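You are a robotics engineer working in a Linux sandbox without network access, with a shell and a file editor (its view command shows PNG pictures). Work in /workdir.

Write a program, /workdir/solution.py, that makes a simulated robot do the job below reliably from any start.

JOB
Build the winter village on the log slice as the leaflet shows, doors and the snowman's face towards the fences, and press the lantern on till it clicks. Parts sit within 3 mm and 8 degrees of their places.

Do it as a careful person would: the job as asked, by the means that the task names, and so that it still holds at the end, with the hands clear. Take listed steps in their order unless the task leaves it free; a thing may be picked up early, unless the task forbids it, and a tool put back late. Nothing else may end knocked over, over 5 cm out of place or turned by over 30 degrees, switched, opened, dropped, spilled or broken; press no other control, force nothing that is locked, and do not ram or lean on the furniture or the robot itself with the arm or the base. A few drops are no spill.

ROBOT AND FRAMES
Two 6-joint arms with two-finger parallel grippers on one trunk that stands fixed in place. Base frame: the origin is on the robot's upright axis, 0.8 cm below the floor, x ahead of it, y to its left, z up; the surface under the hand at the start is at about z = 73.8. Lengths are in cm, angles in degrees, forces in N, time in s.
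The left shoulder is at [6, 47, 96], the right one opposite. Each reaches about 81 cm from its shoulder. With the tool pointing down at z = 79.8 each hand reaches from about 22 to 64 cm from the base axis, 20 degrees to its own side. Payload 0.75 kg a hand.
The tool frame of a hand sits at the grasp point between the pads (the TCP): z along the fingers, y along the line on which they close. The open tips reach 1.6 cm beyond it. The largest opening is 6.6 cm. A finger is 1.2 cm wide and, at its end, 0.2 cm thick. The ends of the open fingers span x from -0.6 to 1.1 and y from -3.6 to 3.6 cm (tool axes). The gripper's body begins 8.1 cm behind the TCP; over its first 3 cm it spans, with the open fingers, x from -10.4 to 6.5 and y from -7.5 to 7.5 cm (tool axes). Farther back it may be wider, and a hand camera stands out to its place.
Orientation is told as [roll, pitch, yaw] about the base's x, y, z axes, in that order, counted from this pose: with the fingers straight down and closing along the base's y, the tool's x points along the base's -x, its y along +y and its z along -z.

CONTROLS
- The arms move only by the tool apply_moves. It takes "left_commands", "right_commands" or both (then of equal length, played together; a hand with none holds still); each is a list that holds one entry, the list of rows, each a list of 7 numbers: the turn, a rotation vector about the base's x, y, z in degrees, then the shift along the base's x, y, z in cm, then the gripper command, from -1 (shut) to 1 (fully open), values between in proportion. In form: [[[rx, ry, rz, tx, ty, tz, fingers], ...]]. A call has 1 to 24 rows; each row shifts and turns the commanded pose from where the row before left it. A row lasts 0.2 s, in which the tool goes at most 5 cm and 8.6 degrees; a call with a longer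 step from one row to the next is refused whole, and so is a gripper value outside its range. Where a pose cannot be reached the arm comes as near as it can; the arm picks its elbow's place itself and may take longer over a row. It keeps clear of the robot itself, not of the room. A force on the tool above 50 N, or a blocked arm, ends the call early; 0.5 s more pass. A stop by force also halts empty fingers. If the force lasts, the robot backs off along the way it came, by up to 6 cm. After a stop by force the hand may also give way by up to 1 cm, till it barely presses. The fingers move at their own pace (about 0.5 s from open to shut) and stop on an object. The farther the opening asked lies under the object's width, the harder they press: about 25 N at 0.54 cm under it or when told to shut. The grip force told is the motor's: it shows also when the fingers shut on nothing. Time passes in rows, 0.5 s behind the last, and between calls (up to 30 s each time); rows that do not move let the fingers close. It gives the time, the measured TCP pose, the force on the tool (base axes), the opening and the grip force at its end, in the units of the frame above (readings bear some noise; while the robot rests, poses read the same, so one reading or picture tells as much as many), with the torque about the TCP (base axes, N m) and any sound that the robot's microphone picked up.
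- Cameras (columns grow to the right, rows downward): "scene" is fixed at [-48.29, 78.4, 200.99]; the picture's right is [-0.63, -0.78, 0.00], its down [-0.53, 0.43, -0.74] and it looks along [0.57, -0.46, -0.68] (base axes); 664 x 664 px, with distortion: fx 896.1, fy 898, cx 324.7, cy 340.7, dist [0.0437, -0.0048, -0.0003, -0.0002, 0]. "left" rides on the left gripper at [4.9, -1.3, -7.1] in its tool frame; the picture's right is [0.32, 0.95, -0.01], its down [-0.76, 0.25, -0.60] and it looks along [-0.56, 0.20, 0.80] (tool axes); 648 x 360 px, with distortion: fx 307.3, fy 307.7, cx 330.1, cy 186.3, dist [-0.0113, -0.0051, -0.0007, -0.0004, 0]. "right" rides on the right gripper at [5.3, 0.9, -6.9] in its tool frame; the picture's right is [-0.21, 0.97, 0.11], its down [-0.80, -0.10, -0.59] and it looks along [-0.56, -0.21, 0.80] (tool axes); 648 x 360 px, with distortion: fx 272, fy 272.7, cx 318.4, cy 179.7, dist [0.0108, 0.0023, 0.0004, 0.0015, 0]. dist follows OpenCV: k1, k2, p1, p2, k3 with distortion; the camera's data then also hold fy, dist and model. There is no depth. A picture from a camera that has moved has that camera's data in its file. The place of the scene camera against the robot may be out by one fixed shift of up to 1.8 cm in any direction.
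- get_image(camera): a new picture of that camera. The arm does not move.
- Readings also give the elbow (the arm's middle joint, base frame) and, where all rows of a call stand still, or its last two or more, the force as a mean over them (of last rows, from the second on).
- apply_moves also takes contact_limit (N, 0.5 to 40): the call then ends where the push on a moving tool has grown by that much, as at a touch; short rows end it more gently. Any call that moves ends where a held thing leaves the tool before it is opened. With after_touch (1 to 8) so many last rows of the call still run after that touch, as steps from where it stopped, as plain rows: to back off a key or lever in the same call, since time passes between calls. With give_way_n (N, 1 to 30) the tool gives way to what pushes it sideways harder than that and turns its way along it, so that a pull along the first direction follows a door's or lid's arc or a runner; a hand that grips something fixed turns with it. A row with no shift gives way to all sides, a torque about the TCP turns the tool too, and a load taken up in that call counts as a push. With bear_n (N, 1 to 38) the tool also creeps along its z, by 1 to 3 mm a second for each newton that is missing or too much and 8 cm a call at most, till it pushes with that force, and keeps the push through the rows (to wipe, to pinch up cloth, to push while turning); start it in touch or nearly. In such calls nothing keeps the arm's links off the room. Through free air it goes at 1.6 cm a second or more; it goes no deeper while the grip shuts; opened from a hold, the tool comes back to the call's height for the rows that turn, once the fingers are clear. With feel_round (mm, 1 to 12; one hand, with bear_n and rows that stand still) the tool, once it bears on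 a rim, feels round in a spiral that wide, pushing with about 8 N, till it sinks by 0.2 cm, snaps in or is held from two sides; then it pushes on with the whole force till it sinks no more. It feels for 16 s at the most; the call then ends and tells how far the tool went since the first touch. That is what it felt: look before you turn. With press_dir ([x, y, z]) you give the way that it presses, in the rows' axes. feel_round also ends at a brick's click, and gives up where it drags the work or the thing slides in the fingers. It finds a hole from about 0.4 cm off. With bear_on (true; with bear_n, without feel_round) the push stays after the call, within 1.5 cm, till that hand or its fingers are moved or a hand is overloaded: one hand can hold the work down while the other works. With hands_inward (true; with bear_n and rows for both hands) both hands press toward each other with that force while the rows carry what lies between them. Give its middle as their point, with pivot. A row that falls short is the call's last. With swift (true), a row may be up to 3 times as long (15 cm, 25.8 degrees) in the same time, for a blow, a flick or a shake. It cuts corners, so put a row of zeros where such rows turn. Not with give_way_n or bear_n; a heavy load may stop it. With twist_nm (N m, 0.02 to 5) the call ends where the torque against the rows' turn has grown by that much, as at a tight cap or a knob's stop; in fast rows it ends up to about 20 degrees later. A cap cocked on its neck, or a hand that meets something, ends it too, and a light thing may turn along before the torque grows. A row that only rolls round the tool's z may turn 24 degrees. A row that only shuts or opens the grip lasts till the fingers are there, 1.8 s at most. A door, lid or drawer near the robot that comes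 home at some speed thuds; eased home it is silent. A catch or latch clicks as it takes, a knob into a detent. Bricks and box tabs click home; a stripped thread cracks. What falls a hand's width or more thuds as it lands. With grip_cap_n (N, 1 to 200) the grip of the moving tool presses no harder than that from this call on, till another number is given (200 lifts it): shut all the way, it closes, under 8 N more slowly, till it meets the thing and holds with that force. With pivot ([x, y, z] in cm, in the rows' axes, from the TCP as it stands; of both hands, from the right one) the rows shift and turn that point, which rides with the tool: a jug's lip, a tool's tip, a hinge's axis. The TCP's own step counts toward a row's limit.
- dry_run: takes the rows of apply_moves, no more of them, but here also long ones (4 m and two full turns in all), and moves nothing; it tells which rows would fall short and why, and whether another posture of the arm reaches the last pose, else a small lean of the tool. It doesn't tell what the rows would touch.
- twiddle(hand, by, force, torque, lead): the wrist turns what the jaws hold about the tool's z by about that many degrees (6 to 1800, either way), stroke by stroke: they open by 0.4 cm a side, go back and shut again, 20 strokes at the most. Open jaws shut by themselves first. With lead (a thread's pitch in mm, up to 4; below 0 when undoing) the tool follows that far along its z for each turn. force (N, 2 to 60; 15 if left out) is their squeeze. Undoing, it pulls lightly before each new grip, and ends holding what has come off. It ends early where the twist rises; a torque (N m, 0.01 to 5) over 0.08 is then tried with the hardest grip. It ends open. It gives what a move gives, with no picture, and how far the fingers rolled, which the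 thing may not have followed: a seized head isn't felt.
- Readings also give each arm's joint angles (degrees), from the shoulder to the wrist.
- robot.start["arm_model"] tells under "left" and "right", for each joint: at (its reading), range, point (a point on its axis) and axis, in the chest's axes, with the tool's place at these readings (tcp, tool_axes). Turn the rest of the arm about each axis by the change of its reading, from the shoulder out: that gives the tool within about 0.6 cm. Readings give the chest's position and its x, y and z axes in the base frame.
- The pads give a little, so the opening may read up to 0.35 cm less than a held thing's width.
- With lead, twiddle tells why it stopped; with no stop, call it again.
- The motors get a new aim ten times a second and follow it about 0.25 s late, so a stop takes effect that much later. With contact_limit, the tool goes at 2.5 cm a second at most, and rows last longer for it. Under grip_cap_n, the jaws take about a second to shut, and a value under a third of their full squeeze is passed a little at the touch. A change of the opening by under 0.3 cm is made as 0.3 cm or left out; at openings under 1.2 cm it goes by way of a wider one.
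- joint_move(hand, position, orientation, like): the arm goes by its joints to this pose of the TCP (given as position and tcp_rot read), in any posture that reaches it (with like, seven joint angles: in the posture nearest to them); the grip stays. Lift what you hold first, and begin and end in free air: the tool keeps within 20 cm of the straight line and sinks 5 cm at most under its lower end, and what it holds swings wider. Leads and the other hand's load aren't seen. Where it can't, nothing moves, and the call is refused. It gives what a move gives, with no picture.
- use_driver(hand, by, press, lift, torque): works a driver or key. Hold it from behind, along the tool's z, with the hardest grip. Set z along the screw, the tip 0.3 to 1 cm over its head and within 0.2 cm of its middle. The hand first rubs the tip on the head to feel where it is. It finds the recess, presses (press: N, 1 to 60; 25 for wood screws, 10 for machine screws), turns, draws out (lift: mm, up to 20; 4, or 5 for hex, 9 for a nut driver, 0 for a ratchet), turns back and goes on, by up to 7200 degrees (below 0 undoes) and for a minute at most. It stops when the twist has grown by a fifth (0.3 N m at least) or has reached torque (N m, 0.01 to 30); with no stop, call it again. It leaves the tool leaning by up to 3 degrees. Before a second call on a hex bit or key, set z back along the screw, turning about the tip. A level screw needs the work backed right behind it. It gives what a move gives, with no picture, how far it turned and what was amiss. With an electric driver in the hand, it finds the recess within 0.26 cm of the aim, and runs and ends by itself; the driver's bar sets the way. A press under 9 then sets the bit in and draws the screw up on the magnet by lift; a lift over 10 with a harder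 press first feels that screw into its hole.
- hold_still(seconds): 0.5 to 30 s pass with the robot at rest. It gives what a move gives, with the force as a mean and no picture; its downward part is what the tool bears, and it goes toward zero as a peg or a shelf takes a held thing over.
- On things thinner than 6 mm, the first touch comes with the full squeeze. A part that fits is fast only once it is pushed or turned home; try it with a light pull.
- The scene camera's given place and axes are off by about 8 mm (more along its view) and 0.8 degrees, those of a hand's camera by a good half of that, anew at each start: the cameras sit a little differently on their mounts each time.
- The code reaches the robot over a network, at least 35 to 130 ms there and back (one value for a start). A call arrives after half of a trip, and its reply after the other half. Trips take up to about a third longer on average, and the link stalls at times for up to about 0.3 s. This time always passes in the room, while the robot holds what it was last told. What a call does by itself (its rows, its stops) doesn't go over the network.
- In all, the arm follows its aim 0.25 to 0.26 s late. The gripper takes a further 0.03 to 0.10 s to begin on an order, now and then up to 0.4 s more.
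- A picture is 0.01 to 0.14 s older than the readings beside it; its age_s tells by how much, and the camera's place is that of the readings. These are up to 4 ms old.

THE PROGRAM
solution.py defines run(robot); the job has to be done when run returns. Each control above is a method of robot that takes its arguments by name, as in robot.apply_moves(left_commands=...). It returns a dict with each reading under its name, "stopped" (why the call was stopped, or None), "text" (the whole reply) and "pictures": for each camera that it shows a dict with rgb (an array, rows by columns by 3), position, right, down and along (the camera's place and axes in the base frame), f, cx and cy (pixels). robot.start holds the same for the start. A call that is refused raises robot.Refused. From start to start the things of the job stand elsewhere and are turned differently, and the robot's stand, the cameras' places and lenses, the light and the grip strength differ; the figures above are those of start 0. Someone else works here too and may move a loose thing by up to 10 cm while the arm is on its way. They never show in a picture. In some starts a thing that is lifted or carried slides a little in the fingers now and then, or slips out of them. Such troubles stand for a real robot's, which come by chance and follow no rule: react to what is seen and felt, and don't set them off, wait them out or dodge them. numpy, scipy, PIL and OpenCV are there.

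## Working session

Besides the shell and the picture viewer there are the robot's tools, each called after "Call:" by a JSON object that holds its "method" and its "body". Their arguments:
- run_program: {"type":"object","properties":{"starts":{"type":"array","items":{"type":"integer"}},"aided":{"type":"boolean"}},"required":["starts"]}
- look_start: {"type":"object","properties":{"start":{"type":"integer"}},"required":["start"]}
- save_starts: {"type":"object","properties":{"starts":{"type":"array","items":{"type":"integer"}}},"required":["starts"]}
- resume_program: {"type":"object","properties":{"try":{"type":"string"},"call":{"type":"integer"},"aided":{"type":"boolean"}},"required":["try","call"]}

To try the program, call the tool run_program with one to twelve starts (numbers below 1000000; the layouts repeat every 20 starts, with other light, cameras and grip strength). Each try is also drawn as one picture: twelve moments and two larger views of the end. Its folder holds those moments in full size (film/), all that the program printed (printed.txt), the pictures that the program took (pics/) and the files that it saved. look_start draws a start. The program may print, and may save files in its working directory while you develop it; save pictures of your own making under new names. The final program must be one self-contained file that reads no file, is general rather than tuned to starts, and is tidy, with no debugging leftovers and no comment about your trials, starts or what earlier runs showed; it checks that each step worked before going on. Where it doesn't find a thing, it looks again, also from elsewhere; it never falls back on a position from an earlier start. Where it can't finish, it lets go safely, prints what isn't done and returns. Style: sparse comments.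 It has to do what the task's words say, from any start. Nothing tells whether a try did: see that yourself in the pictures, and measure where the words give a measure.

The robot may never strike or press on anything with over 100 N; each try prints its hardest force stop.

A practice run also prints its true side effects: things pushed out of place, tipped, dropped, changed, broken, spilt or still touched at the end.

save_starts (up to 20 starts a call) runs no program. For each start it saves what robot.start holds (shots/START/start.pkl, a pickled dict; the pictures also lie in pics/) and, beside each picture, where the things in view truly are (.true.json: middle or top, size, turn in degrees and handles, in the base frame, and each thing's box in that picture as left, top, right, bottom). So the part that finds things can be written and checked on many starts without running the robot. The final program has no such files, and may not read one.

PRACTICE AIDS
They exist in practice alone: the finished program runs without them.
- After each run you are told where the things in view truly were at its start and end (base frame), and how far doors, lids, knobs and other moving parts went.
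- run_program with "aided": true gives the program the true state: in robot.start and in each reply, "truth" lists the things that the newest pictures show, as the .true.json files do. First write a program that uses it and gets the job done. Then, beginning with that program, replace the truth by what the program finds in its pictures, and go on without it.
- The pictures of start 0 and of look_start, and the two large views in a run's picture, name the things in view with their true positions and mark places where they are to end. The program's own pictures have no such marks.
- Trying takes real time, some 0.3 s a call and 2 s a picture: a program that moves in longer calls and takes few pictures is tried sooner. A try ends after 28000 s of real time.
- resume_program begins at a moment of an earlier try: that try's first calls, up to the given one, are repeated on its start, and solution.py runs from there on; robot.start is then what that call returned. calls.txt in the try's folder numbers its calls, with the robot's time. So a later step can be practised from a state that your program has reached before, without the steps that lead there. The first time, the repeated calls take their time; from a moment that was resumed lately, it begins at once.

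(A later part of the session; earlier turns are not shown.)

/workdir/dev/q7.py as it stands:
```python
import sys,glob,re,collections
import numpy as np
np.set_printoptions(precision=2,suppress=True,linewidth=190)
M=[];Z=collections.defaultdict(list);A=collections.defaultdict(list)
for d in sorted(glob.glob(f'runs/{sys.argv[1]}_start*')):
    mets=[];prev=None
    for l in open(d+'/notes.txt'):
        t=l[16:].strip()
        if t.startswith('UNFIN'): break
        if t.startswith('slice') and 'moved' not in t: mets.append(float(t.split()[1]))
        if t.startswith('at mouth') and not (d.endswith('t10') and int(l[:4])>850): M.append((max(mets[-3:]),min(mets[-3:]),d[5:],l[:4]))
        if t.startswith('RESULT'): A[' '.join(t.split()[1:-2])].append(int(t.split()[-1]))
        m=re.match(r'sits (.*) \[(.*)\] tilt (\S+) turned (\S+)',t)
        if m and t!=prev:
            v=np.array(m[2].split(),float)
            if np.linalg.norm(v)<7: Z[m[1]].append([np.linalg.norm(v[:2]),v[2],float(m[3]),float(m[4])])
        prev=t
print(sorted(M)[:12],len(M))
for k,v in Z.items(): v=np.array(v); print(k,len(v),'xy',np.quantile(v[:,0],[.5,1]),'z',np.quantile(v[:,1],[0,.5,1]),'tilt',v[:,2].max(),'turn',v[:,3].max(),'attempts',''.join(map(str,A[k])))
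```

Call:
{"method": "run_program", "body": {"starts": [60,61,62,63,65,67,69,70,71,73,74,76]}}

```text
start 60: the program ran to its end; ended at 1165 s after 722 calls; force stops 0; side effects: none; picture: runs/016_start60/film.png
truly, at the start (base frame, cm): log slice middle [45.0, 4.1, 76.2], turned -90.0 degrees; white church middle [52.8, 28.5, 77.6], turned -97.0 degrees; white tower middle [26.9, 35.1, 79.6], turned 19.0 degrees; red cottage middle [61.3, -14.9, 77.3], turned 89.0 degrees; blue church roof middle [45.4, 26.7, 76.5], turned -110.0 degrees; brown cottage roof middle [52.2, -19.9, 76.5], turned 169.0 degrees; blue spire middle [40.5, 36.0, 77.5], turned -153.0 degrees; tall green fir middle [34.6, 34.2, 79.4], turned -120.0 degrees; tall green fir middle [62.6, -25.9, 79.4], turned -157.0 degrees; small teal spruce middle [48.4, 41.0, 78.4], turned 92.0 degrees; small teal spruce middle [55.8, -27.1, 78.4], turned -3.0 degrees; snowman body middle [46.1, -28.8, 77.4], turned -55.0 degrees; snowman head middle [45.1, -22.5, 76.6], turned 110.0 degrees; top hat middle [41.1, -34.2, 75.9], turned -105.0 degrees; lamp post middle [35.8, 26.8, 77.5], turned -38.0 degrees; short picket fence middle [30.8, 21.2, 77.1], turned -75.0 degrees
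truly, at the end (base frame, cm): log slice middle [45.2, 4.2, 76.2], turned -91.0 degrees; white church middle [51.2, 3.7, 79.2], turned -91.0 degrees; white tower middle [51.3, 8.1, 81.2], turned -91.0 degrees; red cottage middle [45.6, -6.3, 78.9], turned -91.0 degrees; blue church roof middle [51.2, 3.7, 82.5], turned 89.0 degrees; brown cottage roof middle [45.6, -6.3, 81.9], turned -91.0 degrees; blue spire middle [51.3, 8.1, 87.5], turned 165.0 degrees; tall green fir middle [49.4, 14.6, 81.0], turned 134.0 degrees; tall green fir middle [52.3, -3.7, 81.0], turned -111.0 degrees; small teal spruce middle [42.4, 16.5, 80.0], turned -107.0 degrees; small teal spruce middle [38.9, -5.9, 80.0], turned -38.0 degrees; snowman body middle [43.3, 0.7, 79.0], turned -139.0 degrees; snowman head middle [42.9, 0.8, 82.1], turned -92.0 degrees; top hat middle [43.3, 0.8, 83.9], turned -154.0 degrees; lamp post middle [43.8, 8.7, 79.9], turned -67.0 degrees; short picket fence middle [37.1, 9.3, 78.7], turned 89.0 degrees

start 61: the program ran to its end; ended at 2790 s after 1558 calls; force stops 0; side effects: none; picture: runs/016_start61/film.png
truly, at the start (base frame, cm): log slice middle [46.9, 3.2, 75.1], turned -73.0 degrees; white church middle [57.0, 24.7, 76.5], turned 92.0 degrees; white tower middle [33.9, 33.1, 78.5], turned -171.0 degrees; red cottage middle [57.7, -21.8, 76.2], turned 171.0 degrees; blue church roof middle [47.6, 23.8, 75.4], turned 166.0 degrees; brown cottage roof middle [49.8, -19.5, 75.4], turned -176.0 degrees; blue spire middle [50.3, -32.0, 76.4], turned 59.0 degrees; tall green fir middle [39.9, 34.5, 78.3], turned -14.0 degrees; tall green fir middle [58.6, -30.6, 78.3], turned -104.0 degrees; small teal spruce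 middle [52.1, 35.3, 77.3], turned -117.0 degrees; small teal spruce middle [45.7, 35.1, 77.3], turned 98.0 degrees; snowman body middle [41.7, -33.2, 76.3], turned -174.0 degrees; snowman head middle [43.6, -24.9, 75.5], turned 142.0 degrees; top hat middle [35.9, -33.8, 74.8], turned 27.0 degrees; lamp post middle [27.4, 41.9, 76.0], turned -152.0 degrees; short picket fence middle [34.4, 22.8, 76.0], turned -77.0 degrees
truly, at the end (base frame, cm): log slice middle [44.0, 2.9, 75.1], turned -80.0 degrees; white church middle [50.0, 3.5, 78.1], turned -80.0 degrees; white tower middle [49.2, 7.8, 80.1], turned -80.0 degrees; red cottage middle [46.2, -7.4, 77.8], turned -80.0 degrees; blue church roof middle [50.0, 3.4, 81.4], turned -80.0 degrees; brown cottage roof middle [46.2, -7.4, 80.8], turned 100.0 degrees; blue spire middle [49.2, 7.8, 86.4], turned -11.0 degrees; tall green fir middle [46.2, 13.9, 79.9], turned 92.0 degrees; tall green fir middle [52.4, -3.6, 79.9], turned -47.0 degrees; small teal spruce middle [39.5, -8.3, 78.9], turned -24.0 degrees; small teal spruce middle [39.0, 14.4, 78.9], turned -144.0 degrees; snowman body middle [42.8, -0.9, 77.9], turned 116.0 degrees; snowman head middle [42.4, -1.0, 81.0], turned -81.0 degrees; top hat middle [42.7, -0.9, 82.8], turned -13.0 degrees; lamp post middle [41.7, 7.1, 78.8], turned -23.0 degrees; short picket fence middle [35.0, 6.5, 77.6], turned -80.0 degrees

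start 62: the program ran to its end; ended at 1146 s after 720 calls; force stops 0; side effects: none; picture: runs/016_start62/film.png
truly, at the start (base frame, cm): log slice middle [44.1, 12.2, 75.2], turned -86.0 degrees; white church middle [58.2, 31.2, 76.6], turned 6.0 degrees; white tower middle [34.9, 41.7, 78.6], turned -20.0 degrees; red cottage middle [54.3, -15.0, 76.3], turned -120.0 degrees; blue church roof middle [48.5, 34.1, 75.5], turned -50.0 degrees; brown cottage roof middle [45.5, -16.1, 75.5], turned 76.0 degrees; blue spire middle [45.7, -25.4, 76.5], turned -5.0 degrees; tall green fir middle [39.3, 44.5, 78.4], turned -158.0 degrees; tall green fir middle [54.8, -23.5, 78.4], turned 104.0 degrees; small teal spruce middle [58.8, 40.4, 77.4], turned -131.0 degrees; small teal spruce middle [48.5, 44.2, 77.4], turned -6.0 degrees; snowman body middle [38.8, -21.2, 76.4], turned -92.0 degrees; snowman head middle [36.5, -15.6, 75.6], turned -55.0 degrees; top hat middle [32.1, -21.3, 74.9], turned 74.0 degrees; lamp post middle [40.8, 34.8, 76.5], turned 46.0 degrees; short picket fence middle [33.0, 33.8, 76.1], turned 150.0 degrees
truly, at the end (base frame, cm): log slice middle [44.9, 11.7, 75.2], turned -85.0 degrees; white church middle [50.9, 11.8, 78.2], turned -85.0 degrees; white tower middle [50.6, 16.1, 80.2], turned -85.0 degrees; red cottage middle [46.3, 1.2, 77.9], turned -86.0 degrees; blue church roof middle [50.9, 11.8, 81.5], turned 95.0 degrees; brown cottage roof middle [46.3, 1.3, 80.9], turned 94.0 degrees; blue spire middle [50.6, 16.1, 86.5], turned 143.0 degrees; tall green fir middle [48.1, 22.5, 80.0], turned -121.0 degrees; tall green fir middle [52.7, 4.5, 80.0], turned 54.0 degrees; small teal spruce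 middle [39.6, 1.0, 79.0], turned -71.0 degrees; small teal spruce middle [41.0, 23.6, 79.0], turned 126.0 degrees; snowman body middle [43.4, 8.0, 78.0], turned -78.0 degrees; snowman head middle [43.0, 8.0, 81.1], turned -86.0 degrees; top hat middle [43.4, 8.0, 82.9], turned 146.0 degrees; lamp post middle [43.0, 16.0, 78.9], turned -21.0 degrees; short picket fence middle [36.4, 16.0, 77.7], turned -86.0 degrees

start 63: the program ran to its end; ended at 1193 s after 750 calls; force stops 0; side effects: none; picture: runs/016_start63/film.png
truly, at the start (base frame, cm): log slice middle [40.9, 11.7, 75.6], turned -101.0 degrees; white church middle [50.8, 34.8, 76.9], turned -159.0 degrees; white tower middle [42.0, 44.2, 79.0], turned 53.0 degrees; red cottage middle [55.8, -6.3, 76.6], turned 142.0 degrees; blue church roof middle [40.1, 35.5, 75.9], turned -89.0 degrees; brown cottage roof middle [45.5, -10.3, 75.9], turned -2.0 degrees; blue spire middle [49.3, -18.0, 76.9], turned 93.0 degrees; tall green fir middle [32.5, 42.9, 78.8], turned 177.0 degrees; tall green fir middle [54.2, -19.7, 78.8], turned 159.0 degrees; small teal spruce middle [26.6, 43.8, 77.8], turned 63.0 degrees; small teal spruce middle [50.5, 46.3, 77.8], turned -179.0 degrees; snowman body middle [42.3, -20.0, 76.7], turned -157.0 degrees; snowman head middle [38.1, -13.2, 75.9], turned 68.0 degrees; top hat middle [31.1, -22.3, 75.3], turned -128.0 degrees; lamp post middle [33.9, 37.1, 76.9], turned -22.0 degrees; short picket fence middle [28.4, 33.8, 76.5], turned 0.0 degrees
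truly, at the end (base frame, cm): log slice middle [41.2, 11.3, 75.6], turned -101.0 degrees; white church middle [47.1, 9.7, 78.5], turned -101.0 degrees; white tower middle [47.9, 14.0, 80.6], turned -101.0 degrees; red cottage middle [39.7, 0.9, 78.2], turned -101.0 degrees; blue church roof middle [47.1, 9.7, 81.9], turned 78.0 degrees; brown cottage roof middle [39.7, 1.0, 81.3], turned -101.0 degrees; blue spire middle [47.9, 14.0, 86.9], turned -110.0 degrees; tall green fir middle [47.2, 20.9, 80.4], turned -91.0 degrees; tall green fir middle [46.8, 2.3, 80.4], turned 162.0 degrees; small teal spruce middle [33.2, 2.5, 79.4], turned -169.0 degrees; small teal spruce middle [40.7, 23.8, 79.4], turned -42.0 degrees; snowman body middle [38.8, 8.2, 78.3], turned 34.0 degrees; snowman head middle [38.4, 8.3, 81.5], turned -101.0 degrees; top hat middle [38.8, 8.2, 83.3], turned 126.0 degrees; lamp post middle [40.7, 16.0, 79.3], turned -155.0 degrees; short picket fence middle [34.2, 17.8, 78.1], turned 79.0 degrees

start 65: the program ran to its end; ended at 1311 s after 780 calls; force stops 0; side effects: none; picture: runs/016_start65/film.png
truly, at the start (base frame, cm): log slice middle [49.9, 8.7, 75.9], turned -103.0 degrees; white church middle [62.9, 26.8, 77.3], turned -4.0 degrees; white tower middle [43.3, -26.1, 79.3], turned 15.0 degrees; red cottage middle [55.0, -14.7, 77.0], turned 18.0 degrees; blue church roof middle [53.7, 29.6, 76.2], turned 69.0 degrees; brown cottage roof middle [46.2, -19.3, 76.2], turned -154.0 degrees; blue spire middle [57.3, 39.3, 77.2], turned 48.0 degrees; tall green fir middle [51.3, 39.1, 79.1], turned -101.0 degrees; tall green fir middle [51.5, -29.8, 79.1], turned 101.0 degrees; small teal spruce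 middle [43.3, 44.2, 78.1], turned 126.0 degrees; small teal spruce middle [68.2, 36.1, 78.1], turned 18.0 degrees; snowman body middle [38.5, -24.1, 77.1], turned 70.0 degrees; snowman head middle [37.2, -18.2, 76.3], turned -117.0 degrees; top hat middle [27.8, -22.5, 75.6], turned -9.0 degrees; lamp post middle [49.2, 32.5, 77.2], turned -139.0 degrees; short picket fence middle [40.8, 30.1, 76.8], turned 81.0 degrees
truly, at the end (base frame, cm): log slice middle [46.6, 7.2, 75.9], turned -98.0 degrees; white church middle [52.6, 6.0, 78.9], turned -97.0 degrees; white tower middle [53.1, 10.4, 80.9], turned -97.0 degrees; red cottage middle [45.8, -3.2, 78.6], turned -98.0 degrees; blue church roof middle [52.5, 6.0, 82.2], turned 83.0 degrees; brown cottage roof middle [45.8, -3.2, 81.6], turned 83.0 degrees; blue spire middle [53.1, 10.4, 87.2], turned -178.0 degrees; tall green fir middle [52.0, 17.1, 80.7], turned -40.0 degrees; tall green fir middle [52.8, -1.4, 80.7], turned -148.0 degrees; small teal spruce middle [45.3, 19.7, 79.7], turned -29.0 degrees; small teal spruce middle [39.2, -2.0, 79.7], turned -9.0 degrees; snowman body middle [44.4, 4.0, 78.7], turned -161.0 degrees; snowman head middle [44.0, 4.1, 81.8], turned -100.0 degrees; top hat middle [44.4, 4.0, 83.6], turned -89.0 degrees; lamp post middle [45.8, 11.9, 79.6], turned -118.0 degrees; short picket fence middle [39.2, 13.2, 78.4], turned 82.0 degrees

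start 67: the program ran to its end; ended at 1314 s after 777 calls; force stops 0; side effects: none; picture: runs/016_start67/film.png
truly, at the start (base frame, cm): log slice middle [49.9, 12.6, 75.1], turned -105.0 degrees; white church middle [63.0, 35.2, 76.4], turned 131.0 degrees; white tower middle [63.0, 45.5, 78.5], turned 14.0 degrees; red cottage middle [63.5, -6.0, 76.1], turned 45.0 degrees; blue church roof middle [53.5, 36.9, 75.4], turned 23.0 degrees; brown cottage roof middle [52.7, -10.7, 75.4], turned 9.0 degrees; blue spire middle [37.3, 45.7, 76.4], turned -76.0 degrees; tall green fir middle [47.0, 48.3, 78.2], turned 155.0 degrees; tall green fir middle [61.7, -17.5, 78.2], turned -13.0 degrees; small teal spruce middle [54.4, 48.7, 77.2], turned 165.0 degrees; small teal spruce middle [56.1, -18.3, 77.2], turned -76.0 degrees; snowman body middle [45.6, -20.6, 76.2], turned -44.0 degrees; snowman head middle [45.1, -10.5, 75.4], turned -143.0 degrees; top hat middle [35.8, -19.5, 74.8], turned -81.0 degrees; lamp post middle [46.0, 39.5, 76.4], turned -46.0 degrees; short picket fence middle [38.4, 34.6, 76.0], turned -178.0 degrees
truly, at the end (base frame, cm): log slice middle [46.5, 12.8, 75.1], turned -111.0 degrees; white church middle [52.0, 10.2, 78.0], turned -111.0 degrees; white tower middle [53.6, 14.3, 80.1], turned -111.0 degrees; red cottage middle [43.1, 2.8, 77.7], turned -111.0 degrees; blue church roof middle [51.9, 10.2, 81.4], turned -111.0 degrees; brown cottage roof middle [43.1, 2.9, 80.8], turned 69.0 degrees; blue spire middle [53.6, 14.3, 86.4], turned 14.0 degrees; tall green fir middle [54.1, 21.0, 79.8], turned 176.0 degrees; tall green fir middle [50.4, 2.9, 79.8], turned 67.0 degrees; small teal spruce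 middle [48.2, 25.2, 78.8], turned -91.0 degrees; small teal spruce middle [37.0, 5.5, 78.8], turned -68.0 degrees; snowman body middle [43.6, 10.2, 77.8], turned -50.0 degrees; snowman head middle [43.2, 10.3, 80.9], turned -112.0 degrees; top hat middle [43.6, 10.1, 82.7], turned 171.0 degrees; lamp post middle [46.8, 17.5, 78.8], turned -176.0 degrees; short picket fence middle [40.7, 20.4, 77.6], turned -111.0 degrees

start 69: the program ran to its end; ended at 1376 s after 838 calls; force stops 0; side effects: none; picture: runs/016_start69/film.png
truly, at the start (base frame, cm): log slice middle [45.7, 16.0, 75.1], turned -68.0 degrees; white church middle [53.3, 40.3, 76.5], turned -123.0 degrees; white tower middle [27.9, 46.7, 78.5], turned 57.0 degrees; red cottage middle [61.2, -1.0, 76.2], turned -159.0 degrees; blue church roof middle [43.6, 43.8, 75.4], turned -89.0 degrees; brown cottage roof middle [53.3, -4.9, 75.4], turned -6.0 degrees; blue spire middle [49.4, 55.2, 76.4], turned 71.0 degrees; tall green fir middle [35.8, 50.0, 78.3], turned -153.0 degrees; tall green fir middle [63.4, -13.4, 78.3], turned -107.0 degrees; small teal spruce middle [58.7, -11.4, 77.3], turned 129.0 degrees; small teal spruce middle [41.1, 51.0, 77.3], turned -11.0 degrees; snowman body middle [47.9, -17.4, 76.3], turned 71.0 degrees; snowman head middle [45.0, -7.4, 75.5], turned -109.0 degrees; top hat middle [40.3, -15.8, 74.8], turned 76.0 degrees; lamp post middle [36.2, 41.3, 76.4], turned 77.0 degrees; short picket fence middle [29.2, 38.4, 76.0], turned -141.0 degrees
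truly, at the end (base frame, cm): log slice middle [43.4, 14.2, 75.1], turned -70.0 degrees; white church middle [49.2, 15.9, 78.1], turned -70.0 degrees; white tower middle [47.7, 20.1, 80.1], turned -69.0 degrees; red cottage middle [47.5, 4.5, 77.8], turned -70.0 degrees; blue church roof middle [49.2, 15.9, 81.4], turned 111.0 degrees; brown cottage roof middle [47.5, 4.5, 80.8], turned 110.0 degrees; tall green fir middle [43.5, 25.5, 79.9], turned -52.0 degrees; tall green fir middle [52.9, 9.4, 79.9], turned 29.0 degrees; small teal spruce middle [41.1, 2.5, 78.9], turned 161.0 degrees; small teal spruce middle [36.3, 24.6, 78.9], turned 112.0 degrees; snowman body middle [42.9, 10.3, 77.9], turned 5.0 degrees; snowman head middle [42.5, 10.2, 81.0], turned -70.0 degrees; top hat middle [42.9, 10.3, 82.8], turned 142.0 degrees; lamp post middle [40.4, 18.0, 78.8], turned 7.0 degrees; short picket fence middle [34.0, 16.1, 77.6], turned -70.0 degrees; short picket fence middle [36.7, 8.8, 77.6], turned -70.0 degrees

start 70: the program ran to its end; ended at 1378 s after 882 calls; force stops 0; side effects: none; picture: runs/016_start70/film.png
truly, at the start (base frame, cm): log slice middle [44.1, 8.4, 74.4], turned -70.0 degrees; white church middle [52.7, 32.4, 75.8], turned 128.0 degrees; white tower middle [48.9, -23.5, 77.8], turned -161.0 degrees; red cottage middle [57.6, -9.3, 75.5], turned 108.0 degrees; blue church roof middle [43.7, 32.9, 74.7], turned 38.0 degrees; brown cottage roof middle [49.0, -14.8, 74.7], turned -18.0 degrees; blue spire middle [42.1, 45.4, 75.7], turned -136.0 degrees; tall green fir middle [33.1, 45.7, 77.6], turned -40.0 degrees; tall green fir middle [56.6, -23.0, 77.6], turned -29.0 degrees; small teal spruce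 middle [27.3, 40.1, 76.6], turned 142.0 degrees; small teal spruce middle [52.1, 43.3, 76.6], turned 92.0 degrees; snowman body middle [41.0, -21.9, 75.6], turned 6.0 degrees; snowman head middle [42.3, -14.3, 74.8], turned -151.0 degrees; top hat middle [32.1, -24.3, 74.1], turned 8.0 degrees; lamp post middle [35.6, 35.0, 75.7], turned 101.0 degrees; short picket fence middle [27.9, 31.9, 75.3], turned 29.0 degrees
truly, at the end (base frame, cm): log slice middle [44.6, 7.8, 74.4], turned -71.0 degrees; white church middle [50.4, 9.4, 77.4], turned -71.0 degrees; white tower middle [48.9, 13.5, 79.4], turned -70.0 degrees; red cottage middle [48.5, -2.0, 77.1], turned -71.0 degrees; blue church roof middle [50.4, 9.4, 80.7], turned 109.0 degrees; brown cottage roof middle [48.5, -1.9, 80.1], turned -71.0 degrees; blue spire middle [49.0, 13.5, 85.7], turned 46.0 degrees; tall green fir middle [44.9, 19.0, 79.2], turned 161.0 degrees; tall green fir middle [54.0, 2.8, 79.2], turned 46.0 degrees; small teal spruce middle [42.1, -3.9, 78.2], turned -119.0 degrees; snowman body middle [44.1, 3.9, 77.2], turned -156.0 degrees; snowman head middle [43.7, 3.8, 80.3], turned -72.0 degrees; top hat middle [44.1, 3.9, 82.1], turned -77.0 degrees; lamp post middle [41.7, 11.5, 78.1], turned -108.0 degrees; short picket fence middle [35.2, 9.7, 76.9], turned 109.0 degrees; short picket fence middle [37.8, 2.4, 76.9], turned -71.0 degrees

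start 71: the program ran to its end; ended at 1096 s after 698 calls; force stops 0; side effects: none; picture: runs/016_start71/film.png
truly, at the start (base frame, cm): log slice middle [39.8, 10.3, 75.1], turned -95.0 degrees; white church middle [46.8, 34.2, 76.4], turned -166.0 degrees; white tower middle [46.0, 45.4, 78.5], turned 24.0 degrees; red cottage middle [51.5, -9.3, 76.1], turned -75.0 degrees; blue church roof middle [36.5, 37.5, 75.4], turned -31.0 degrees; brown cottage roof middle [44.2, -9.8, 75.4], turned 101.0 degrees; blue spire middle [34.8, 47.3, 76.4], turned -103.0 degrees; tall green fir middle [26.1, 45.7, 78.2], turned 1.0 degrees; tall green fir middle [52.8, -20.1, 78.2], turned 28.0 degrees; small teal spruce middle [22.8, 40.7, 77.2], turned 26.0 degrees; small teal spruce middle [45.7, -19.4, 77.2], turned -31.0 degrees; snowman body middle [39.6, -23.7, 76.2], turned 157.0 degrees; snowman head middle [36.3, -14.3, 75.4], turned -123.0 degrees; top hat middle [31.5, -24.6, 74.8], turned -139.0 degrees; lamp post middle [29.3, 35.5, 76.4], turned -176.0 degrees; short picket fence middle [23.5, 31.9, 76.0], turned 99.0 degrees
truly, at the end (base frame, cm): log slice middle [40.6, 10.0, 75.1], turned -96.0 degrees; white church middle [46.5, 9.0, 78.0], turned -96.0 degrees; white tower middle [46.9, 13.4, 80.1], turned -96.0 degrees; red cottage middle [40.1, -0.4, 77.7], turned -96.0 degrees; blue church roof middle [46.5, 9.0, 81.3], turned -96.0 degrees; brown cottage roof middle [40.1, -0.4, 80.7], turned 85.0 degrees; blue spire middle [47.0, 13.4, 86.3], turned -111.0 degrees; tall green fir middle [45.6, 20.1, 79.8], turned 95.0 degrees; tall green fir middle [47.0, 1.6, 79.8], turned 118.0 degrees; small teal spruce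 middle [38.8, 22.4, 78.8], turned -161.0 degrees; small teal spruce middle [33.4, 0.5, 78.8], turned 154.0 degrees; snowman body middle [38.5, 6.8, 77.8], turned -97.0 degrees; snowman head middle [38.1, 6.8, 80.9], turned -95.0 degrees; top hat middle [38.4, 6.8, 82.7], turned 113.0 degrees; lamp post middle [39.5, 14.7, 78.8], turned 58.0 degrees; short picket fence middle [32.2, 8.0, 77.6], turned -96.0 degrees

start 73: the program ran to its end; ended at 1204 s after 734 calls; force stops 0; side effects: none; picture: runs/016_start73/film.png
truly, at the start (base frame, cm): log slice middle [46.2, -2.4, 76.2], turned -57.0 degrees; white church middle [51.4, 23.8, 77.6], turned 98.0 degrees; white tower middle [56.0, -33.6, 79.6], turned -130.0 degrees; red cottage middle [60.7, -17.2, 77.3], turned 132.0 degrees; blue church roof middle [42.2, 21.6, 76.5], turned -51.0 degrees; brown cottage roof middle [53.1, -25.4, 76.5], turned -94.0 degrees; blue spire middle [24.7, 30.4, 77.5], turned -9.0 degrees; tall green fir middle [30.1, 31.2, 79.4], turned 97.0 degrees; tall green fir middle [64.3, -28.2, 79.4], turned 131.0 degrees; small teal spruce middle [48.3, 32.8, 78.4], turned -18.0 degrees; small teal spruce middle [38.0, 31.9, 78.4], turned 65.0 degrees; snowman body middle [48.0, -31.7, 77.4], turned -116.0 degrees; snowman head middle [44.0, -27.8, 76.6], turned -120.0 degrees; top hat middle [40.8, -34.9, 75.9], turned -146.0 degrees; lamp post middle [33.7, 22.6, 77.5], turned 107.0 degrees; short picket fence middle [26.2, 19.8, 77.1], turned 90.0 degrees
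truly, at the end (base frame, cm): log slice middle [46.6, -2.0, 76.2], turned -57.0 degrees; white church middle [51.8, 1.0, 79.2], turned -57.0 degrees; white tower middle [49.4, 4.6, 81.2], turned -57.0 degrees; red cottage middle [52.7, -10.5, 78.9], turned -57.0 degrees; blue church roof middle [51.8, 1.0, 82.5], turned 123.0 degrees; blue spire middle [49.5, 4.6, 87.5], turned 129.0 degrees; tall green fir middle [44.2, 9.0, 81.0], turned -150.0 degrees; tall green fir middle [56.9, -4.6, 81.0], turned 146.0 degrees; small teal spruce middle [37.4, 6.6, 80.0], turned 156.0 degrees; small teal spruce middle [46.9, -13.9, 80.0], turned 85.0 degrees; lamp post middle [42.9, 1.0, 79.9], turned -88.0 degrees; short picket fence middle [41.3, -8.8, 78.7], turned -57.0 degrees; short picket fence middle [37.0, -2.3, 78.7], turned -57.0 degrees; yellow lantern middle [42.9, 1.0, 83.6], turned 7.0 degrees

start 74: the program ran to its end; ended at 1290 s after 832 calls; force stops 0; side effects: none; picture: runs/016_start74/film.png
truly, at the start (base frame, cm): log slice middle [54.9, 3.6, 75.3], turned -87.0 degrees; white church middle [61.1, 27.0, 76.6], turned 131.0 degrees; white tower middle [60.5, -28.9, 78.7], turned -171.0 degrees; red cottage middle [66.2, -17.4, 76.3], turned -79.0 degrees; blue church roof middle [52.6, 31.6, 75.6], turned 77.0 degrees; brown cottage roof middle [60.0, -18.7, 75.6], turned 29.0 degrees; blue spire middle [35.5, 38.6, 76.6], turned 158.0 degrees; tall green fir middle [42.7, 39.2, 78.5], turned -109.0 degrees; tall green fir middle [66.8, -28.2, 78.5], turned 104.0 degrees; small teal spruce middle [51.0, 41.2, 77.5], turned -79.0 degrees; small teal spruce middle [62.2, 38.6, 77.5], turned -53.0 degrees; snowman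 body middle [53.1, -25.4, 76.4], turned -24.0 degrees; snowman head middle [50.6, -19.8, 75.6], turned -73.0 degrees; top hat middle [46.5, -26.9, 75.0], turned 110.0 degrees; lamp post middle [45.9, 30.2, 76.6], turned 74.0 degrees; short picket fence middle [39.9, 27.5, 76.2], turned 47.0 degrees
truly, at the end (base frame, cm): log slice middle [51.9, 5.2, 75.3], turned -82.0 degrees; white church middle [57.8, 5.6, 78.2], turned -82.0 degrees; white tower middle [57.2, 10.0, 80.3], turned -82.0 degrees; red cottage middle [53.8, -5.1, 77.9], turned -82.0 degrees; blue church roof middle [57.9, 5.6, 81.6], turned -82.0 degrees; brown cottage roof middle [53.8, -5.1, 81.0], turned 98.0 degrees; blue spire middle [57.2, 10.1, 86.6], turned 88.0 degrees; tall green fir middle [54.4, 16.2, 80.1], turned 6.0 degrees; tall green fir middle [60.1, -1.5, 80.1], turned 139.0 degrees; small teal spruce middle [47.2, 16.9, 79.1], turned 40.0 degrees; small teal spruce middle [47.2, -5.8, 79.1], turned -39.0 degrees; snowman body middle [50.6, 1.5, 78.0], turned 8.0 degrees; snowman head middle [50.2, 1.5, 81.2], turned -83.0 degrees; top hat middle [50.6, 1.5, 82.9], turned -93.0 degrees; lamp post middle [49.8, 9.4, 79.0], turned -31.0 degrees; short picket fence middle [43.1, 9.0, 77.8], turned 98.0 degrees

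start 76: the program ran to its end; ended at 1435 s after 873 calls; force stops 0; side effects: none; picture: runs/016_start76/film.png
truly, at the start (base frame, cm): log slice middle [47.1, 13.2, 74.9], turned -95.0 degrees; white church middle [57.7, 32.8, 76.2], turned 88.0 degrees; white tower middle [29.4, 42.7, 78.3], turned -150.0 degrees; red cottage middle [58.9, -8.5, 75.9], turned 130.0 degrees; blue church roof middle [46.0, 35.2, 75.2], turned 72.0 degrees; brown cottage roof middle [50.4, -12.5, 75.2], turned -55.0 degrees; blue spire middle [46.1, 46.8, 76.2], turned -13.0 degrees; tall green fir middle [36.1, 44.1, 78.0], turned -147.0 degrees; tall green fir middle [62.7, -20.2, 78.0], turned 112.0 degrees; small teal spruce middle [54.2, 47.1, 77.0], turned 41.0 degrees; small teal spruce middle [52.9, -21.2, 77.0], turned 118.0 degrees; snowman body middle [44.6, -23.5, 76.0], turned 179.0 degrees; snowman head middle [42.2, -14.4, 75.2], turned 147.0 degrees; top hat middle [37.8, -25.0, 74.6], turned -107.0 degrees; lamp post middle [39.7, 35.2, 76.2], turned 49.0 degrees; short picket fence middle [34.1, 30.9, 75.8], turned -179.0 degrees
truly, at the end (base frame, cm): log slice middle [47.6, 13.1, 74.9], turned -96.0 degrees; white church middle [53.5, 12.1, 77.8], turned -96.0 degrees; white tower middle [54.0, 16.5, 79.9], turned -96.0 degrees; red cottage middle [47.0, 2.7, 77.5], turned -96.0 degrees; blue church roof middle [53.5, 12.1, 81.2], turned 84.0 degrees; brown cottage roof middle [47.1, 2.7, 80.6], turned 84.0 degrees; blue spire middle [54.0, 16.5, 86.2], turned 155.0 degrees; tall green fir middle [52.6, 23.2, 79.6], turned -51.0 degrees; tall green fir middle [53.9, 4.6, 79.6], turned -90.0 degrees; small teal spruce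 middle [45.8, 25.5, 78.6], turned 110.0 degrees; small teal spruce middle [40.3, 3.6, 78.6], turned 177.0 degrees; snowman body middle [45.4, 9.8, 77.6], turned -51.0 degrees; snowman head middle [45.1, 9.9, 80.7], turned -97.0 degrees; top hat middle [45.5, 9.9, 82.5], turned -145.0 degrees; lamp post middle [46.5, 17.8, 78.6], turned -9.0 degrees; short picket fence middle [39.9, 18.9, 77.4], turned -96.0 degrees
```

```bash
cd /workdir && python3 dev/summ.py 016; cat runs/016_*/printed.txt; python3 dev/q7.py 016
```

```text
60 ['721', '1159', '49'] 301:blurooL0/-15 lost; 382:bodR0/10 a2
61 ['1557', '2786', '232'] survey search cottage 4 2.13 ; survey search blue roof 4 0.00 ; survey search blue roof 4 0.00 ; survey search blue roof 4 0.00 ; survey search blue roof 4 2.38 ; survey search tower 4 0.00 ; survey search tower 4 0.16 ; survey search tower 4 0.20 ; survey search tower 4 1.72 ; survey search church 4 0.17 ; survey search church 4 0.06 ; survey search church 4 0.18 ; survey search church 4 2.02 ; survey search fence 4 0.00 ; survey search fence 4 0.13 ; survey search fence 4 0.44 ; survey search fence 4 1.96 ; survey search spruce 4 0.11 ; survey search spruce 4 0.02 ; survey search spruce 4 0.20 ; survey search spruce 4 1.57 ; survey search spruce 4 0.10 ; survey search spruce 4 0.07 ; survey search spruce 4 0.29 ; survey search spruce 4 1.69 ; survey search fir 4 0.00 ; survey search fir 4 0.09 ; survey search fir 4 0.01 ; survey search fir 4 0.12 ; survey search fir 4 0.65 ; survey search lamp post 4 0.00 ; survey search lamp post 4 0.00 ; survey search lamp post 4 0.11 ; survey search lamp post 4 1.55 ; 899:fenR0/0 a2; 1211:hatR0/5 lost; 1298:lanR0/20 a2; 1367:firL0/5 lost; 1464:sprL0/25 a2
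62 ['719', '1142', '46'] 
63 ['749', '1188', '49'] 427:heaR0/25 a2
65 ['779', '1306', '91'] survey search cottage 4 2.10 ; 213:chuL0/15 lost; 411:spiL0/5 a2
67 ['776', '1310', '106'] survey search tower 4 2.10 ; survey search lantern 4 1.23 ; 258:chuL0/0 lost
69 ['837', '1371', '103'] 209:cotL0/15 [the held thing left th] DROP lost; 433:bodR0/35 a3
70 ['881', '1373', '60'] 541:lanL0/10 a9; 740:firR1/-30 lost
71 ['697', '1091', '49'] survey search tower 4 1.49 
73 ['733', '1200', '51'] survey search hat 4 1.41 
74 ['831', '1285', '80'] 504:heaR0/25 a2
76 ['872', '1430', '66'] survey search cottage 4 2.25 ; 501:lanL0/10 a9
[(0.61, 0.09, '016_start61', '1137'), (0.63, 0.57, '016_start74', ' 749'), (0.66, 0.62, '016_start73', ' 628'), (0.66, 0.64, '016_start60', ' 612'), (0.67, 0.64, '016_start61', '1400'), (0.67, 0.65, '016_start65', ' 697'), (0.68, 0.0, '016_start61', '1129'), (0.68, 0.65, '016_start71', ' 616'), (0.69, 0.6, '016_start74', ' 740'), (0.69, 0.64, '016_start73', ' 230'), (0.7, 0.32, '016_start71', ' 587'), (0.7, 0.53, '016_start65', ' 687')] 280
fence 48 xy [0.57 1.57] z [-0.02  0.46  1.07] tilt 0.78 turn 0.64 attempts 000200000000010100000000
cottage 12 xy [0.19 0.42] z [-0.75 -0.42 -0.12] tilt 1.21 turn 0.66 attempts 100001001001
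church 14 xy [0.31 0.69] z [-0.5  -0.18  0.41] tilt 1.01 turn 1.04 attempts 000000000000
tower 12 xy [0.47 0.8 ] z [-1.45 -1.09 -0.79] tilt 0.27 turn 1.13 attempts 010100000110
brown roof 24 xy [0.66 1.24] z [-0.47 -0.11  0.82] tilt 1.31 turn 0.68 attempts 010010010000
blue roof 24 xy [0.59 1.29] z [-0.75 -0.18  0.59] tilt 1.95 turn 1.0 attempts 001000000000
spire 24 xy [0.67 1.26] z [-1.37 -0.95  0.07] tilt 1.97 turn 5.17 attempts 110020010010
snowman body 12 xy [0.23 1.44] z [-1.1  -0.71  0.86] tilt 2.61 turn 1.88 attempts 211000311110
snowman head 12 xy [0.38 0.69] z [-1.43 -0.96 -0.44] tilt 1.49 turn 4.06 attempts 000200000020
hat 24 xy [0.47 0.98] z [-1.41 -1.12 -0.56] tilt 1.1 turn 2.75 attempts 010011000010
lamp post 14 xy [0.41 0.7 ] z [-0.71 -0.52 -0.05] tilt 0.61 turn 1.46 attempts 000101001000
lantern 10 xy [0.46 0.82] z [-0.01  0.32  0.7 ] tilt 1.27 turn 1.7 attempts 02110009010090
lamp 24 xy [0.28 0.76] z [-0.55 -0.29  0.31] tilt 0.58 turn 3.32 attempts 
fir 48 xy [0.7  1.79] z [-1.33 -0.1   0.62] tilt 3.38 turn 2.91 attempts 010000000000010010101000
spruce 48 xy [0.54 1.31] z [-0.02  0.76  1.39] tilt 2.57 turn 2.23 attempts 000201001000100000001000
```

View /workdir/runs/016_start61/film.png

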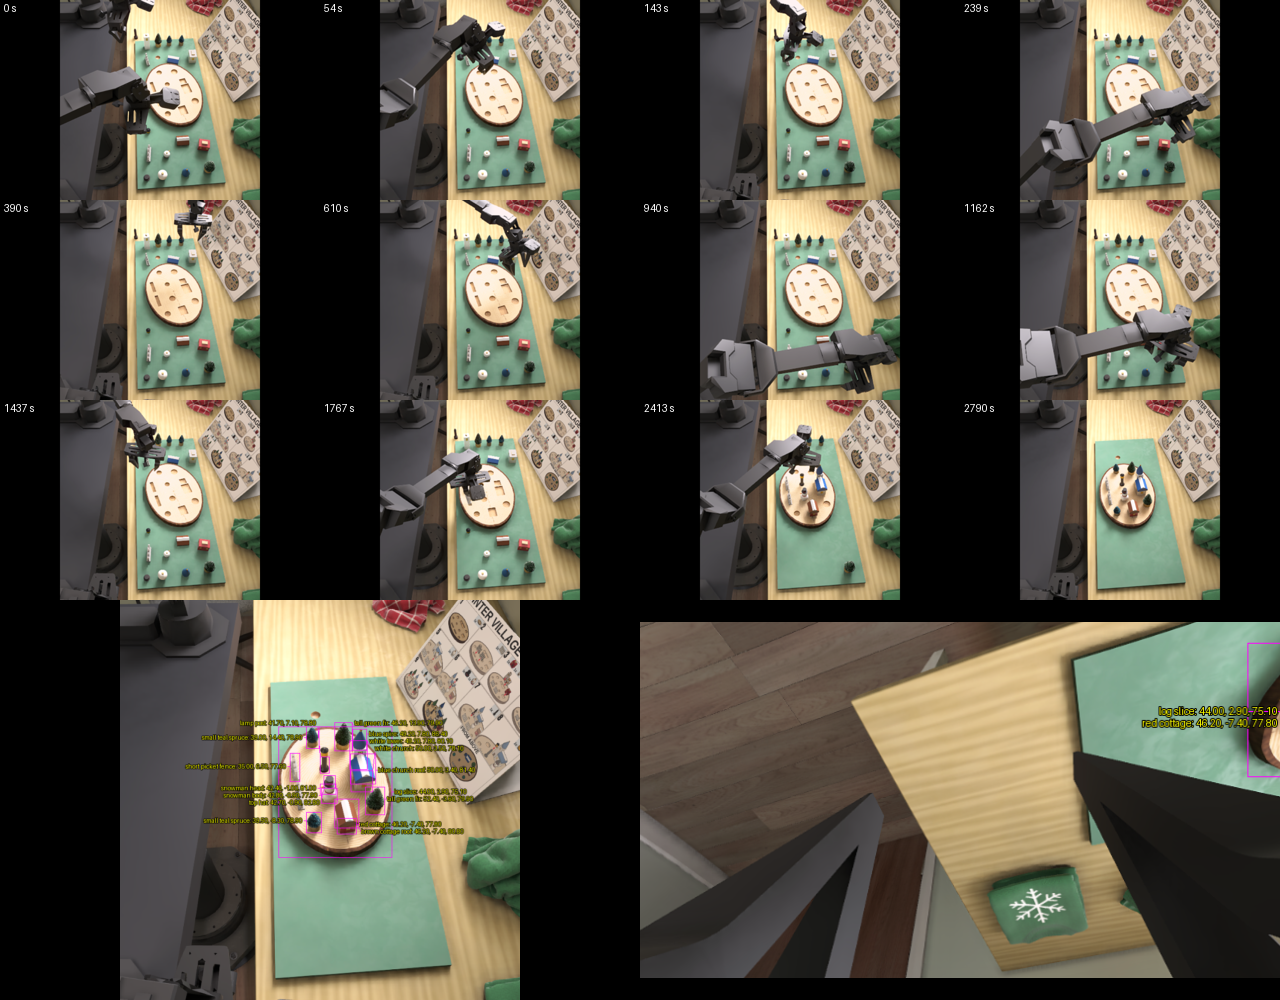

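```bash
cd /workdir && dev/nt 016_start61 0 200 | head -50; dev/nt 016_start70 541 650 "slice 0|track" | cut -c1-110 | head -60
```

```text
 24 left 9 [-0.01 -0.26 0.49 0.85 -2.54 2.89] [47.69 3.47 76.16] -72.36
 48 right 9 [ 0.04 -0.48 0.51 -1.01 -1.62 -1.99] [47.39 3.08 76.26] -72.71
 93 mat [ 0. 0. 25. 3.81 -47.56 -0. ]
 129 mat [ 0. 0. -25. -3.54 43.97 0. ]
 129 seen cottage 1.83 [ 58.29 -22.08 73.78]
 129 front cottage lead 0.13 0.33 0.00
 129 seen blue roof 0.35 [ 50.72 -19.66 73.79]
 129 seen brown roof 1.43 [ 50.29 -19.68 73.82]
 129 seen spire 2.31 [ 50.77 -32.17 73.89]
 129 seen tower 0.32 [61.17 -1.74 76.25]
 129 seen church 0.23 [ 42.67 -34.66 73.87]
 129 seen snowman body 1.52 [ 42.15 -33.37 73.78]
 129 seen snowman head 1.75 [ 43.85 -25.39 73.82]
 129 front snowman head lead 0.28 0.48 141.00
 129 seen fence 1.47 [ 36.98 -25.33 73.86]
 129 seen fence 0.00 [ 40.92 -31.89 73.86]
 129 seen spruce 0.00 [ 30.15 -28.73 72.69]
 129 seen spruce 0.00 [ 30.15 -28.73 72.69]
 129 seen fir 0.89 [ 58.94 -30.69 73.81]
 129 seen fir 0.89 [ 58.94 -30.69 73.81]
 129 seen lamp post 0.22 [ 36.32 -34.3 73.9 ]
 129 seen lantern 1.71 [ 36.49 -15.57 73.74]
 129 seen hat 1.83 [ 36.4 -33.98 73.79]
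 129 found cottage 1.93 [ 58.28 -22.08 73.78]
 142 search cottage 4 2.13 (array([ 58.12, -22.02, 73.78]), np.float64(0.9999922078103634))
 142 refit 0.85 0.85 [ 0.03 0.04 0.01 -0.03 0.02 0.01] 2.13
 142 refit 0.85 0.85 [-0.03 0.19 0.07 -0.11 -0.01 -0.03] 2.13
 142 front cottage lead 0.16 0.20 0.00
 142 sure 2.52
 142 found blue roof 0.00 [65.48 -0.04 72.67]
 151 search blue roof 4 0.00 (array([67.59, -4.88, 72.62]), np.float64(0.9999999926618738))
 151 refit 0.21 0.35 [ -1.51 88.2 6.24 -3.83 -17.54 11.79] 0.00
 151 refit 0.19 0.26 [-3.52 4.29 2.51 -5.55 -1.2 7.53] 0.00
 151 sure 0.28
 151 found blue roof 0.00 [ 62.84 -26.97 73.84]
 161 search blue roof 4 0.00 (array([ 64.34, -31.21, 73.81]), np.float64(0.9999947056176609))
 161 refit 0.14 0.21 [ 1.89 -44.04 -1.26 25.67 2.82 0.77] 0.00
 161 refit 0.09 0.16 [-11.41 -13.06 16.68 0.29 -3.29 1.8 ] 0.00
 161 sure -0.30
 161 found blue roof 0.00 [ 29.01 -19.53 72.71]
 172 search blue roof 4 0.00 (array([ 29.54, -14.22, 72.56]), np.float64(0.9999969688780782))
 172 refit 0.20 0.38 [-0.28 9.84 0.76 -4.21 -2.29 9.21] 0.00
 172 refit 0.18 0.37 [-0.41 11.57 -0.17 5.92 -4.76 5.54] 0.00
 172 sure 0.37
 541 sits lamp post [ 0.21 0.33 -0.52] tilt 0.35 turned 0.91
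 541 PLAN lantern left cost 1.35 grip 0 lean 10.00 
 548 gripped 1.56 miss [-0.49 -0.44 -1.81]
 551 hold met 0.72 slid 0.72 w 1.56 [ 0.3 -0.02 -0.07 -0.25 0.12 0.12] [ 0.41 -0.07 -0.11 -1.22 0.1 2. ]
 553 hold met 0.85 slid 0.85 w 1.56 [ 0.11 0.42 -0.01 0.04 0.46 0.07] [-0.3 0.31 0.04 -0.12 0.12 0.34]
 555 hold met 0.87 slid 0.84 w 1.56 [ 0.11 0.36 -0.04 0.05 0.47 0.06] [-0.25 0.27 0.07 0.01 0.11 0.1 ]
 557 hold met 0.61 slid 0.80 w 1.56 [ 0.1 0.5 -0.05 0.07 0.45 0.07] [-0.33 -2.74 0.06 -2.86 0.31 2.92]
 557 SLID
 558 at mouth [ 0.54 -2.53 1.82] [ 1.69 -0. 2.33] way [0.58 0.82] [-0.46 0.21 -0.11]
 559 pecked [ 0.74 -0.11 -1.42] [ 3.5 -2. 3.9]
 560 pecked [ 0.92 0.04 -4.42] [ 0.3 -0.5 4.3]
 561 down [2.47 1.27 3.14] [ 3. -3.1 8.8]
 562 wiggled [ 3.5 2.24 -4.05] [ 11.2 -10.1 2.9]
 563 hold met 0.88 slid 0.79 w 1.56 [-0.1 -0.17 0.05 -0.14 0.07 0.09] [-0.33 -0.01 0.04 -0.33 0.14 0.53]
 565 hold met 0.81 slid 0.77 w 1.56 [-0.19 -0.32 0.05 -0.2 0.13 0.09] [-0.22 3.5 0.02 2.67 -0.2 -2.22]
 567 hold met 0.82 slid 0.83 w 1.56 [-0.15 -0.32 0.05 -0.19 0.08 0.07] [-0.27 -0.17 0.1 -0.27 0.14 0.4 ]
 569 hold met 0.87 slid 0.85 w 1.56 [-0.12 -0.15 0.04 -0.13 0.07 0.07] [-0.39 -0.06 0.12 -0.2 0.14 0.31]
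 570 at mouth [-1.23 1.12 5.83] [ 0.11 -1.06 2.78] way [ 0.82 -0.58] [-0.31 0.31 -0.02]
 571 pecked [-0.97 -0.87 -1.24] [ 1.5 -1.7 3.9]
 572 pecked [-0.25 0.18 -4.25] [-7.3 6.1 2.7]
 573 down [1.42 0.92 2.81] [-2.9 3.3 6.9]
 574 wiggled [ 3.58 3.46 -4.42] [ 9.3 -10.1 1.7]
 575 hold met 0.84 slid 0.82 w 1.56 [-0.08 -0.26 0.02 -0.16 0.06 0.05] [-0.25 -0.23 0.08 -0.34 0.13 0.47]
 577 hold met 0.79 slid 0.76 w 1.56 [-0.13 -0.27 0.02 -0.18 0.1 0.08] [-0.26 3.39 0.02 2.59 -0.15 -2.14]
 579 hold met 0.81 slid 0.89 w 1.56 [-0.18 -0.46 0.05 -0.25 0.11 0.07] [-0.38 -0.35 0.09 -0.34 0.16 0.37]
 579 SLID
 581 hold met 0.84 slid 0.85 w 1.56 [-0.03 0.29 0. 0.07 -0.02 0.07] [-0.03 0.17 0.03 -0.07 -0. 0.2 ]
 581 at mouth [0.46 0.39 5.73] [0.46 0.39 5.73] way [-0.82 0.58] [ 0.13 -0.37 0.52]
 582 pecked [ 0.08 -0.73 -1.56] [ 2.3 -2.6 4.8]
 583 pecked [ 0.82 0.46 -3.81] [-7.8 6.5 2.8]
 584 down [1.58 0.44 2.39] [-0.1 0.7 8.4]
 585 wiggled [ 3.13 1.79 -5.23] [ 11.1 -10.4 2. ]
 586 hold met 0.83 slid 0.84 w 1.56 [-0.02 0.28 -0.01 0.07 -0.03 0.05] [-0.18 0.06 0.01 -0.04 0.05 0.09]
 588 hold met 0.87 slid 0.89 w 1.56 [-0.11 -0.01 0.02 -0.06 0.03 0.05] [-0.04 0.12 0.06 -0.03 0.02 0.12]
 590 hold met 0.84 slid 0.71 w 1.56 [-0.07 0.18 0.02 0.01 -0.01 0.06] [-0.69 0.97 0.2 0.67 0.25 -0.53]
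 592 hold met 0.79 slid 0.81 w 1.56 [ 0. 0.27 -0.03 0.07 -0.05 0.03] [ 0.04 0.13 -0.07 -0.13 0. 0.26]
 593 at mouth [-0.94 0.96 4.52] [0.14 0.7 4.2 ] way [-0.58 -0.82] [-0.49 0.4 0.04]
 594 pecked [ 0.62 0.41 -0.54] [ 3.2 -3.1 4.9]
 595 pecked [ 1.1 0.71 -4.97] [ 2.3 -1.4 4.2]
 596 down [2.79 1.48 2.08] [ 6.3 -6.1 11.8]
 597 wiggled [ 4.01 1.88 -4.91] [ 1.4 -2.6 0.2]
 598 hold met 0.83 slid 0.79 w 1.56 [ 0. 0.26 -0. 0.06 -0.05 0.04] [ 0. 0.27 -0.04 0.1 0.05 -0.04]
 600 hold met 0.90 slid 0.74 w 1.56 [-0.03 0.01 0.02 -0.07 0.03 0.1 ] [-0.03 3.92 -0.02 2.78 -0.23 -2.15]
 602 hold met 0.85 slid 0.89 w 1.56 [-0.15 0.01 0.01 -0.04 0.04 0.03] [-0.11 0.09 -0.01 -0.12 0.02 0.22]
 604 hold met 0.86 slid 0.85 w 1.56 [-0.15 0.25 0.03 0.06 0.04 0.04] [-0.22 0.2 0.04 -0.02 0.06 0.12]
 605 at mouth [-1.68 -0.36 5.01] [0.75 0.03 4.24] way [0.58 0.82] [-0.3 -0.12 -0.04]
 606 pecked [-0.91 1.17 -1.03] [-0.7 0.2 4.1]
 607 pecked [-0.47 -0.32 -5.11] [-6.4 6.2 1.7]
 608 down [0.03 0.02 2.27] [-3.9 4. 8.3]
 609 wiggled [ 3.15 1.71 -4.81] [ 10.5 -10.9 0.7]
 610 hold met 0.85 slid 0.85 w 1.56 [-0.12 0.17 0.01 0.03 0.02 0.03] [-0.19 0.08 0.03 -0.06 0.05 0.13]
 612 hold met 0.90 slid 0.90 w 1.56 [-0.14 -0.08 0.03 -0.08 0.02 0.03] [-0.05 -0.09 0.07 -0.05 0.02 0.03]
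 614 hold met 0.86 slid 0.86 w 1.56 [-0.09 -0.01 0.01 -0.05 0. 0.04] [-0.18 -0.09 0.02 -0.15 0.09 0.21]
 616 hold met 0.88 slid 0.87 w 1.56 [-0.13 0.11 0.01 0. 0.01 0.03] [-0.21 0.07 -0. -0.04 0.04 0.08]
 617 at mouth [-1.75 -1.36 5.75] [ 0.74 -0.45 3.82] way [ 0.82 -0.58] [-0.45 0.2 0.01]
 618 pecked [ 3.64 -0.57 1.36] [ 2.9 -1.5 4.5]
 619 pecked [ 2.59 -0.75 -3.13] [ 2.5 -2.2 4.3]
 620 down [ 3.79 -0.3 2.34] [ 2.9 -2. 8.1]
 621 wiggled [ 5.23 2.06 -5.15] [ 10.8 -10.9 0.7]
 622 hold met 0.80 slid 0.77 w 1.56 [ 0.07 0.18 -0.03 0.05 -0.09 0.01] [-0.29 0.5 0.04 0.21 0.11 -0.09]
```

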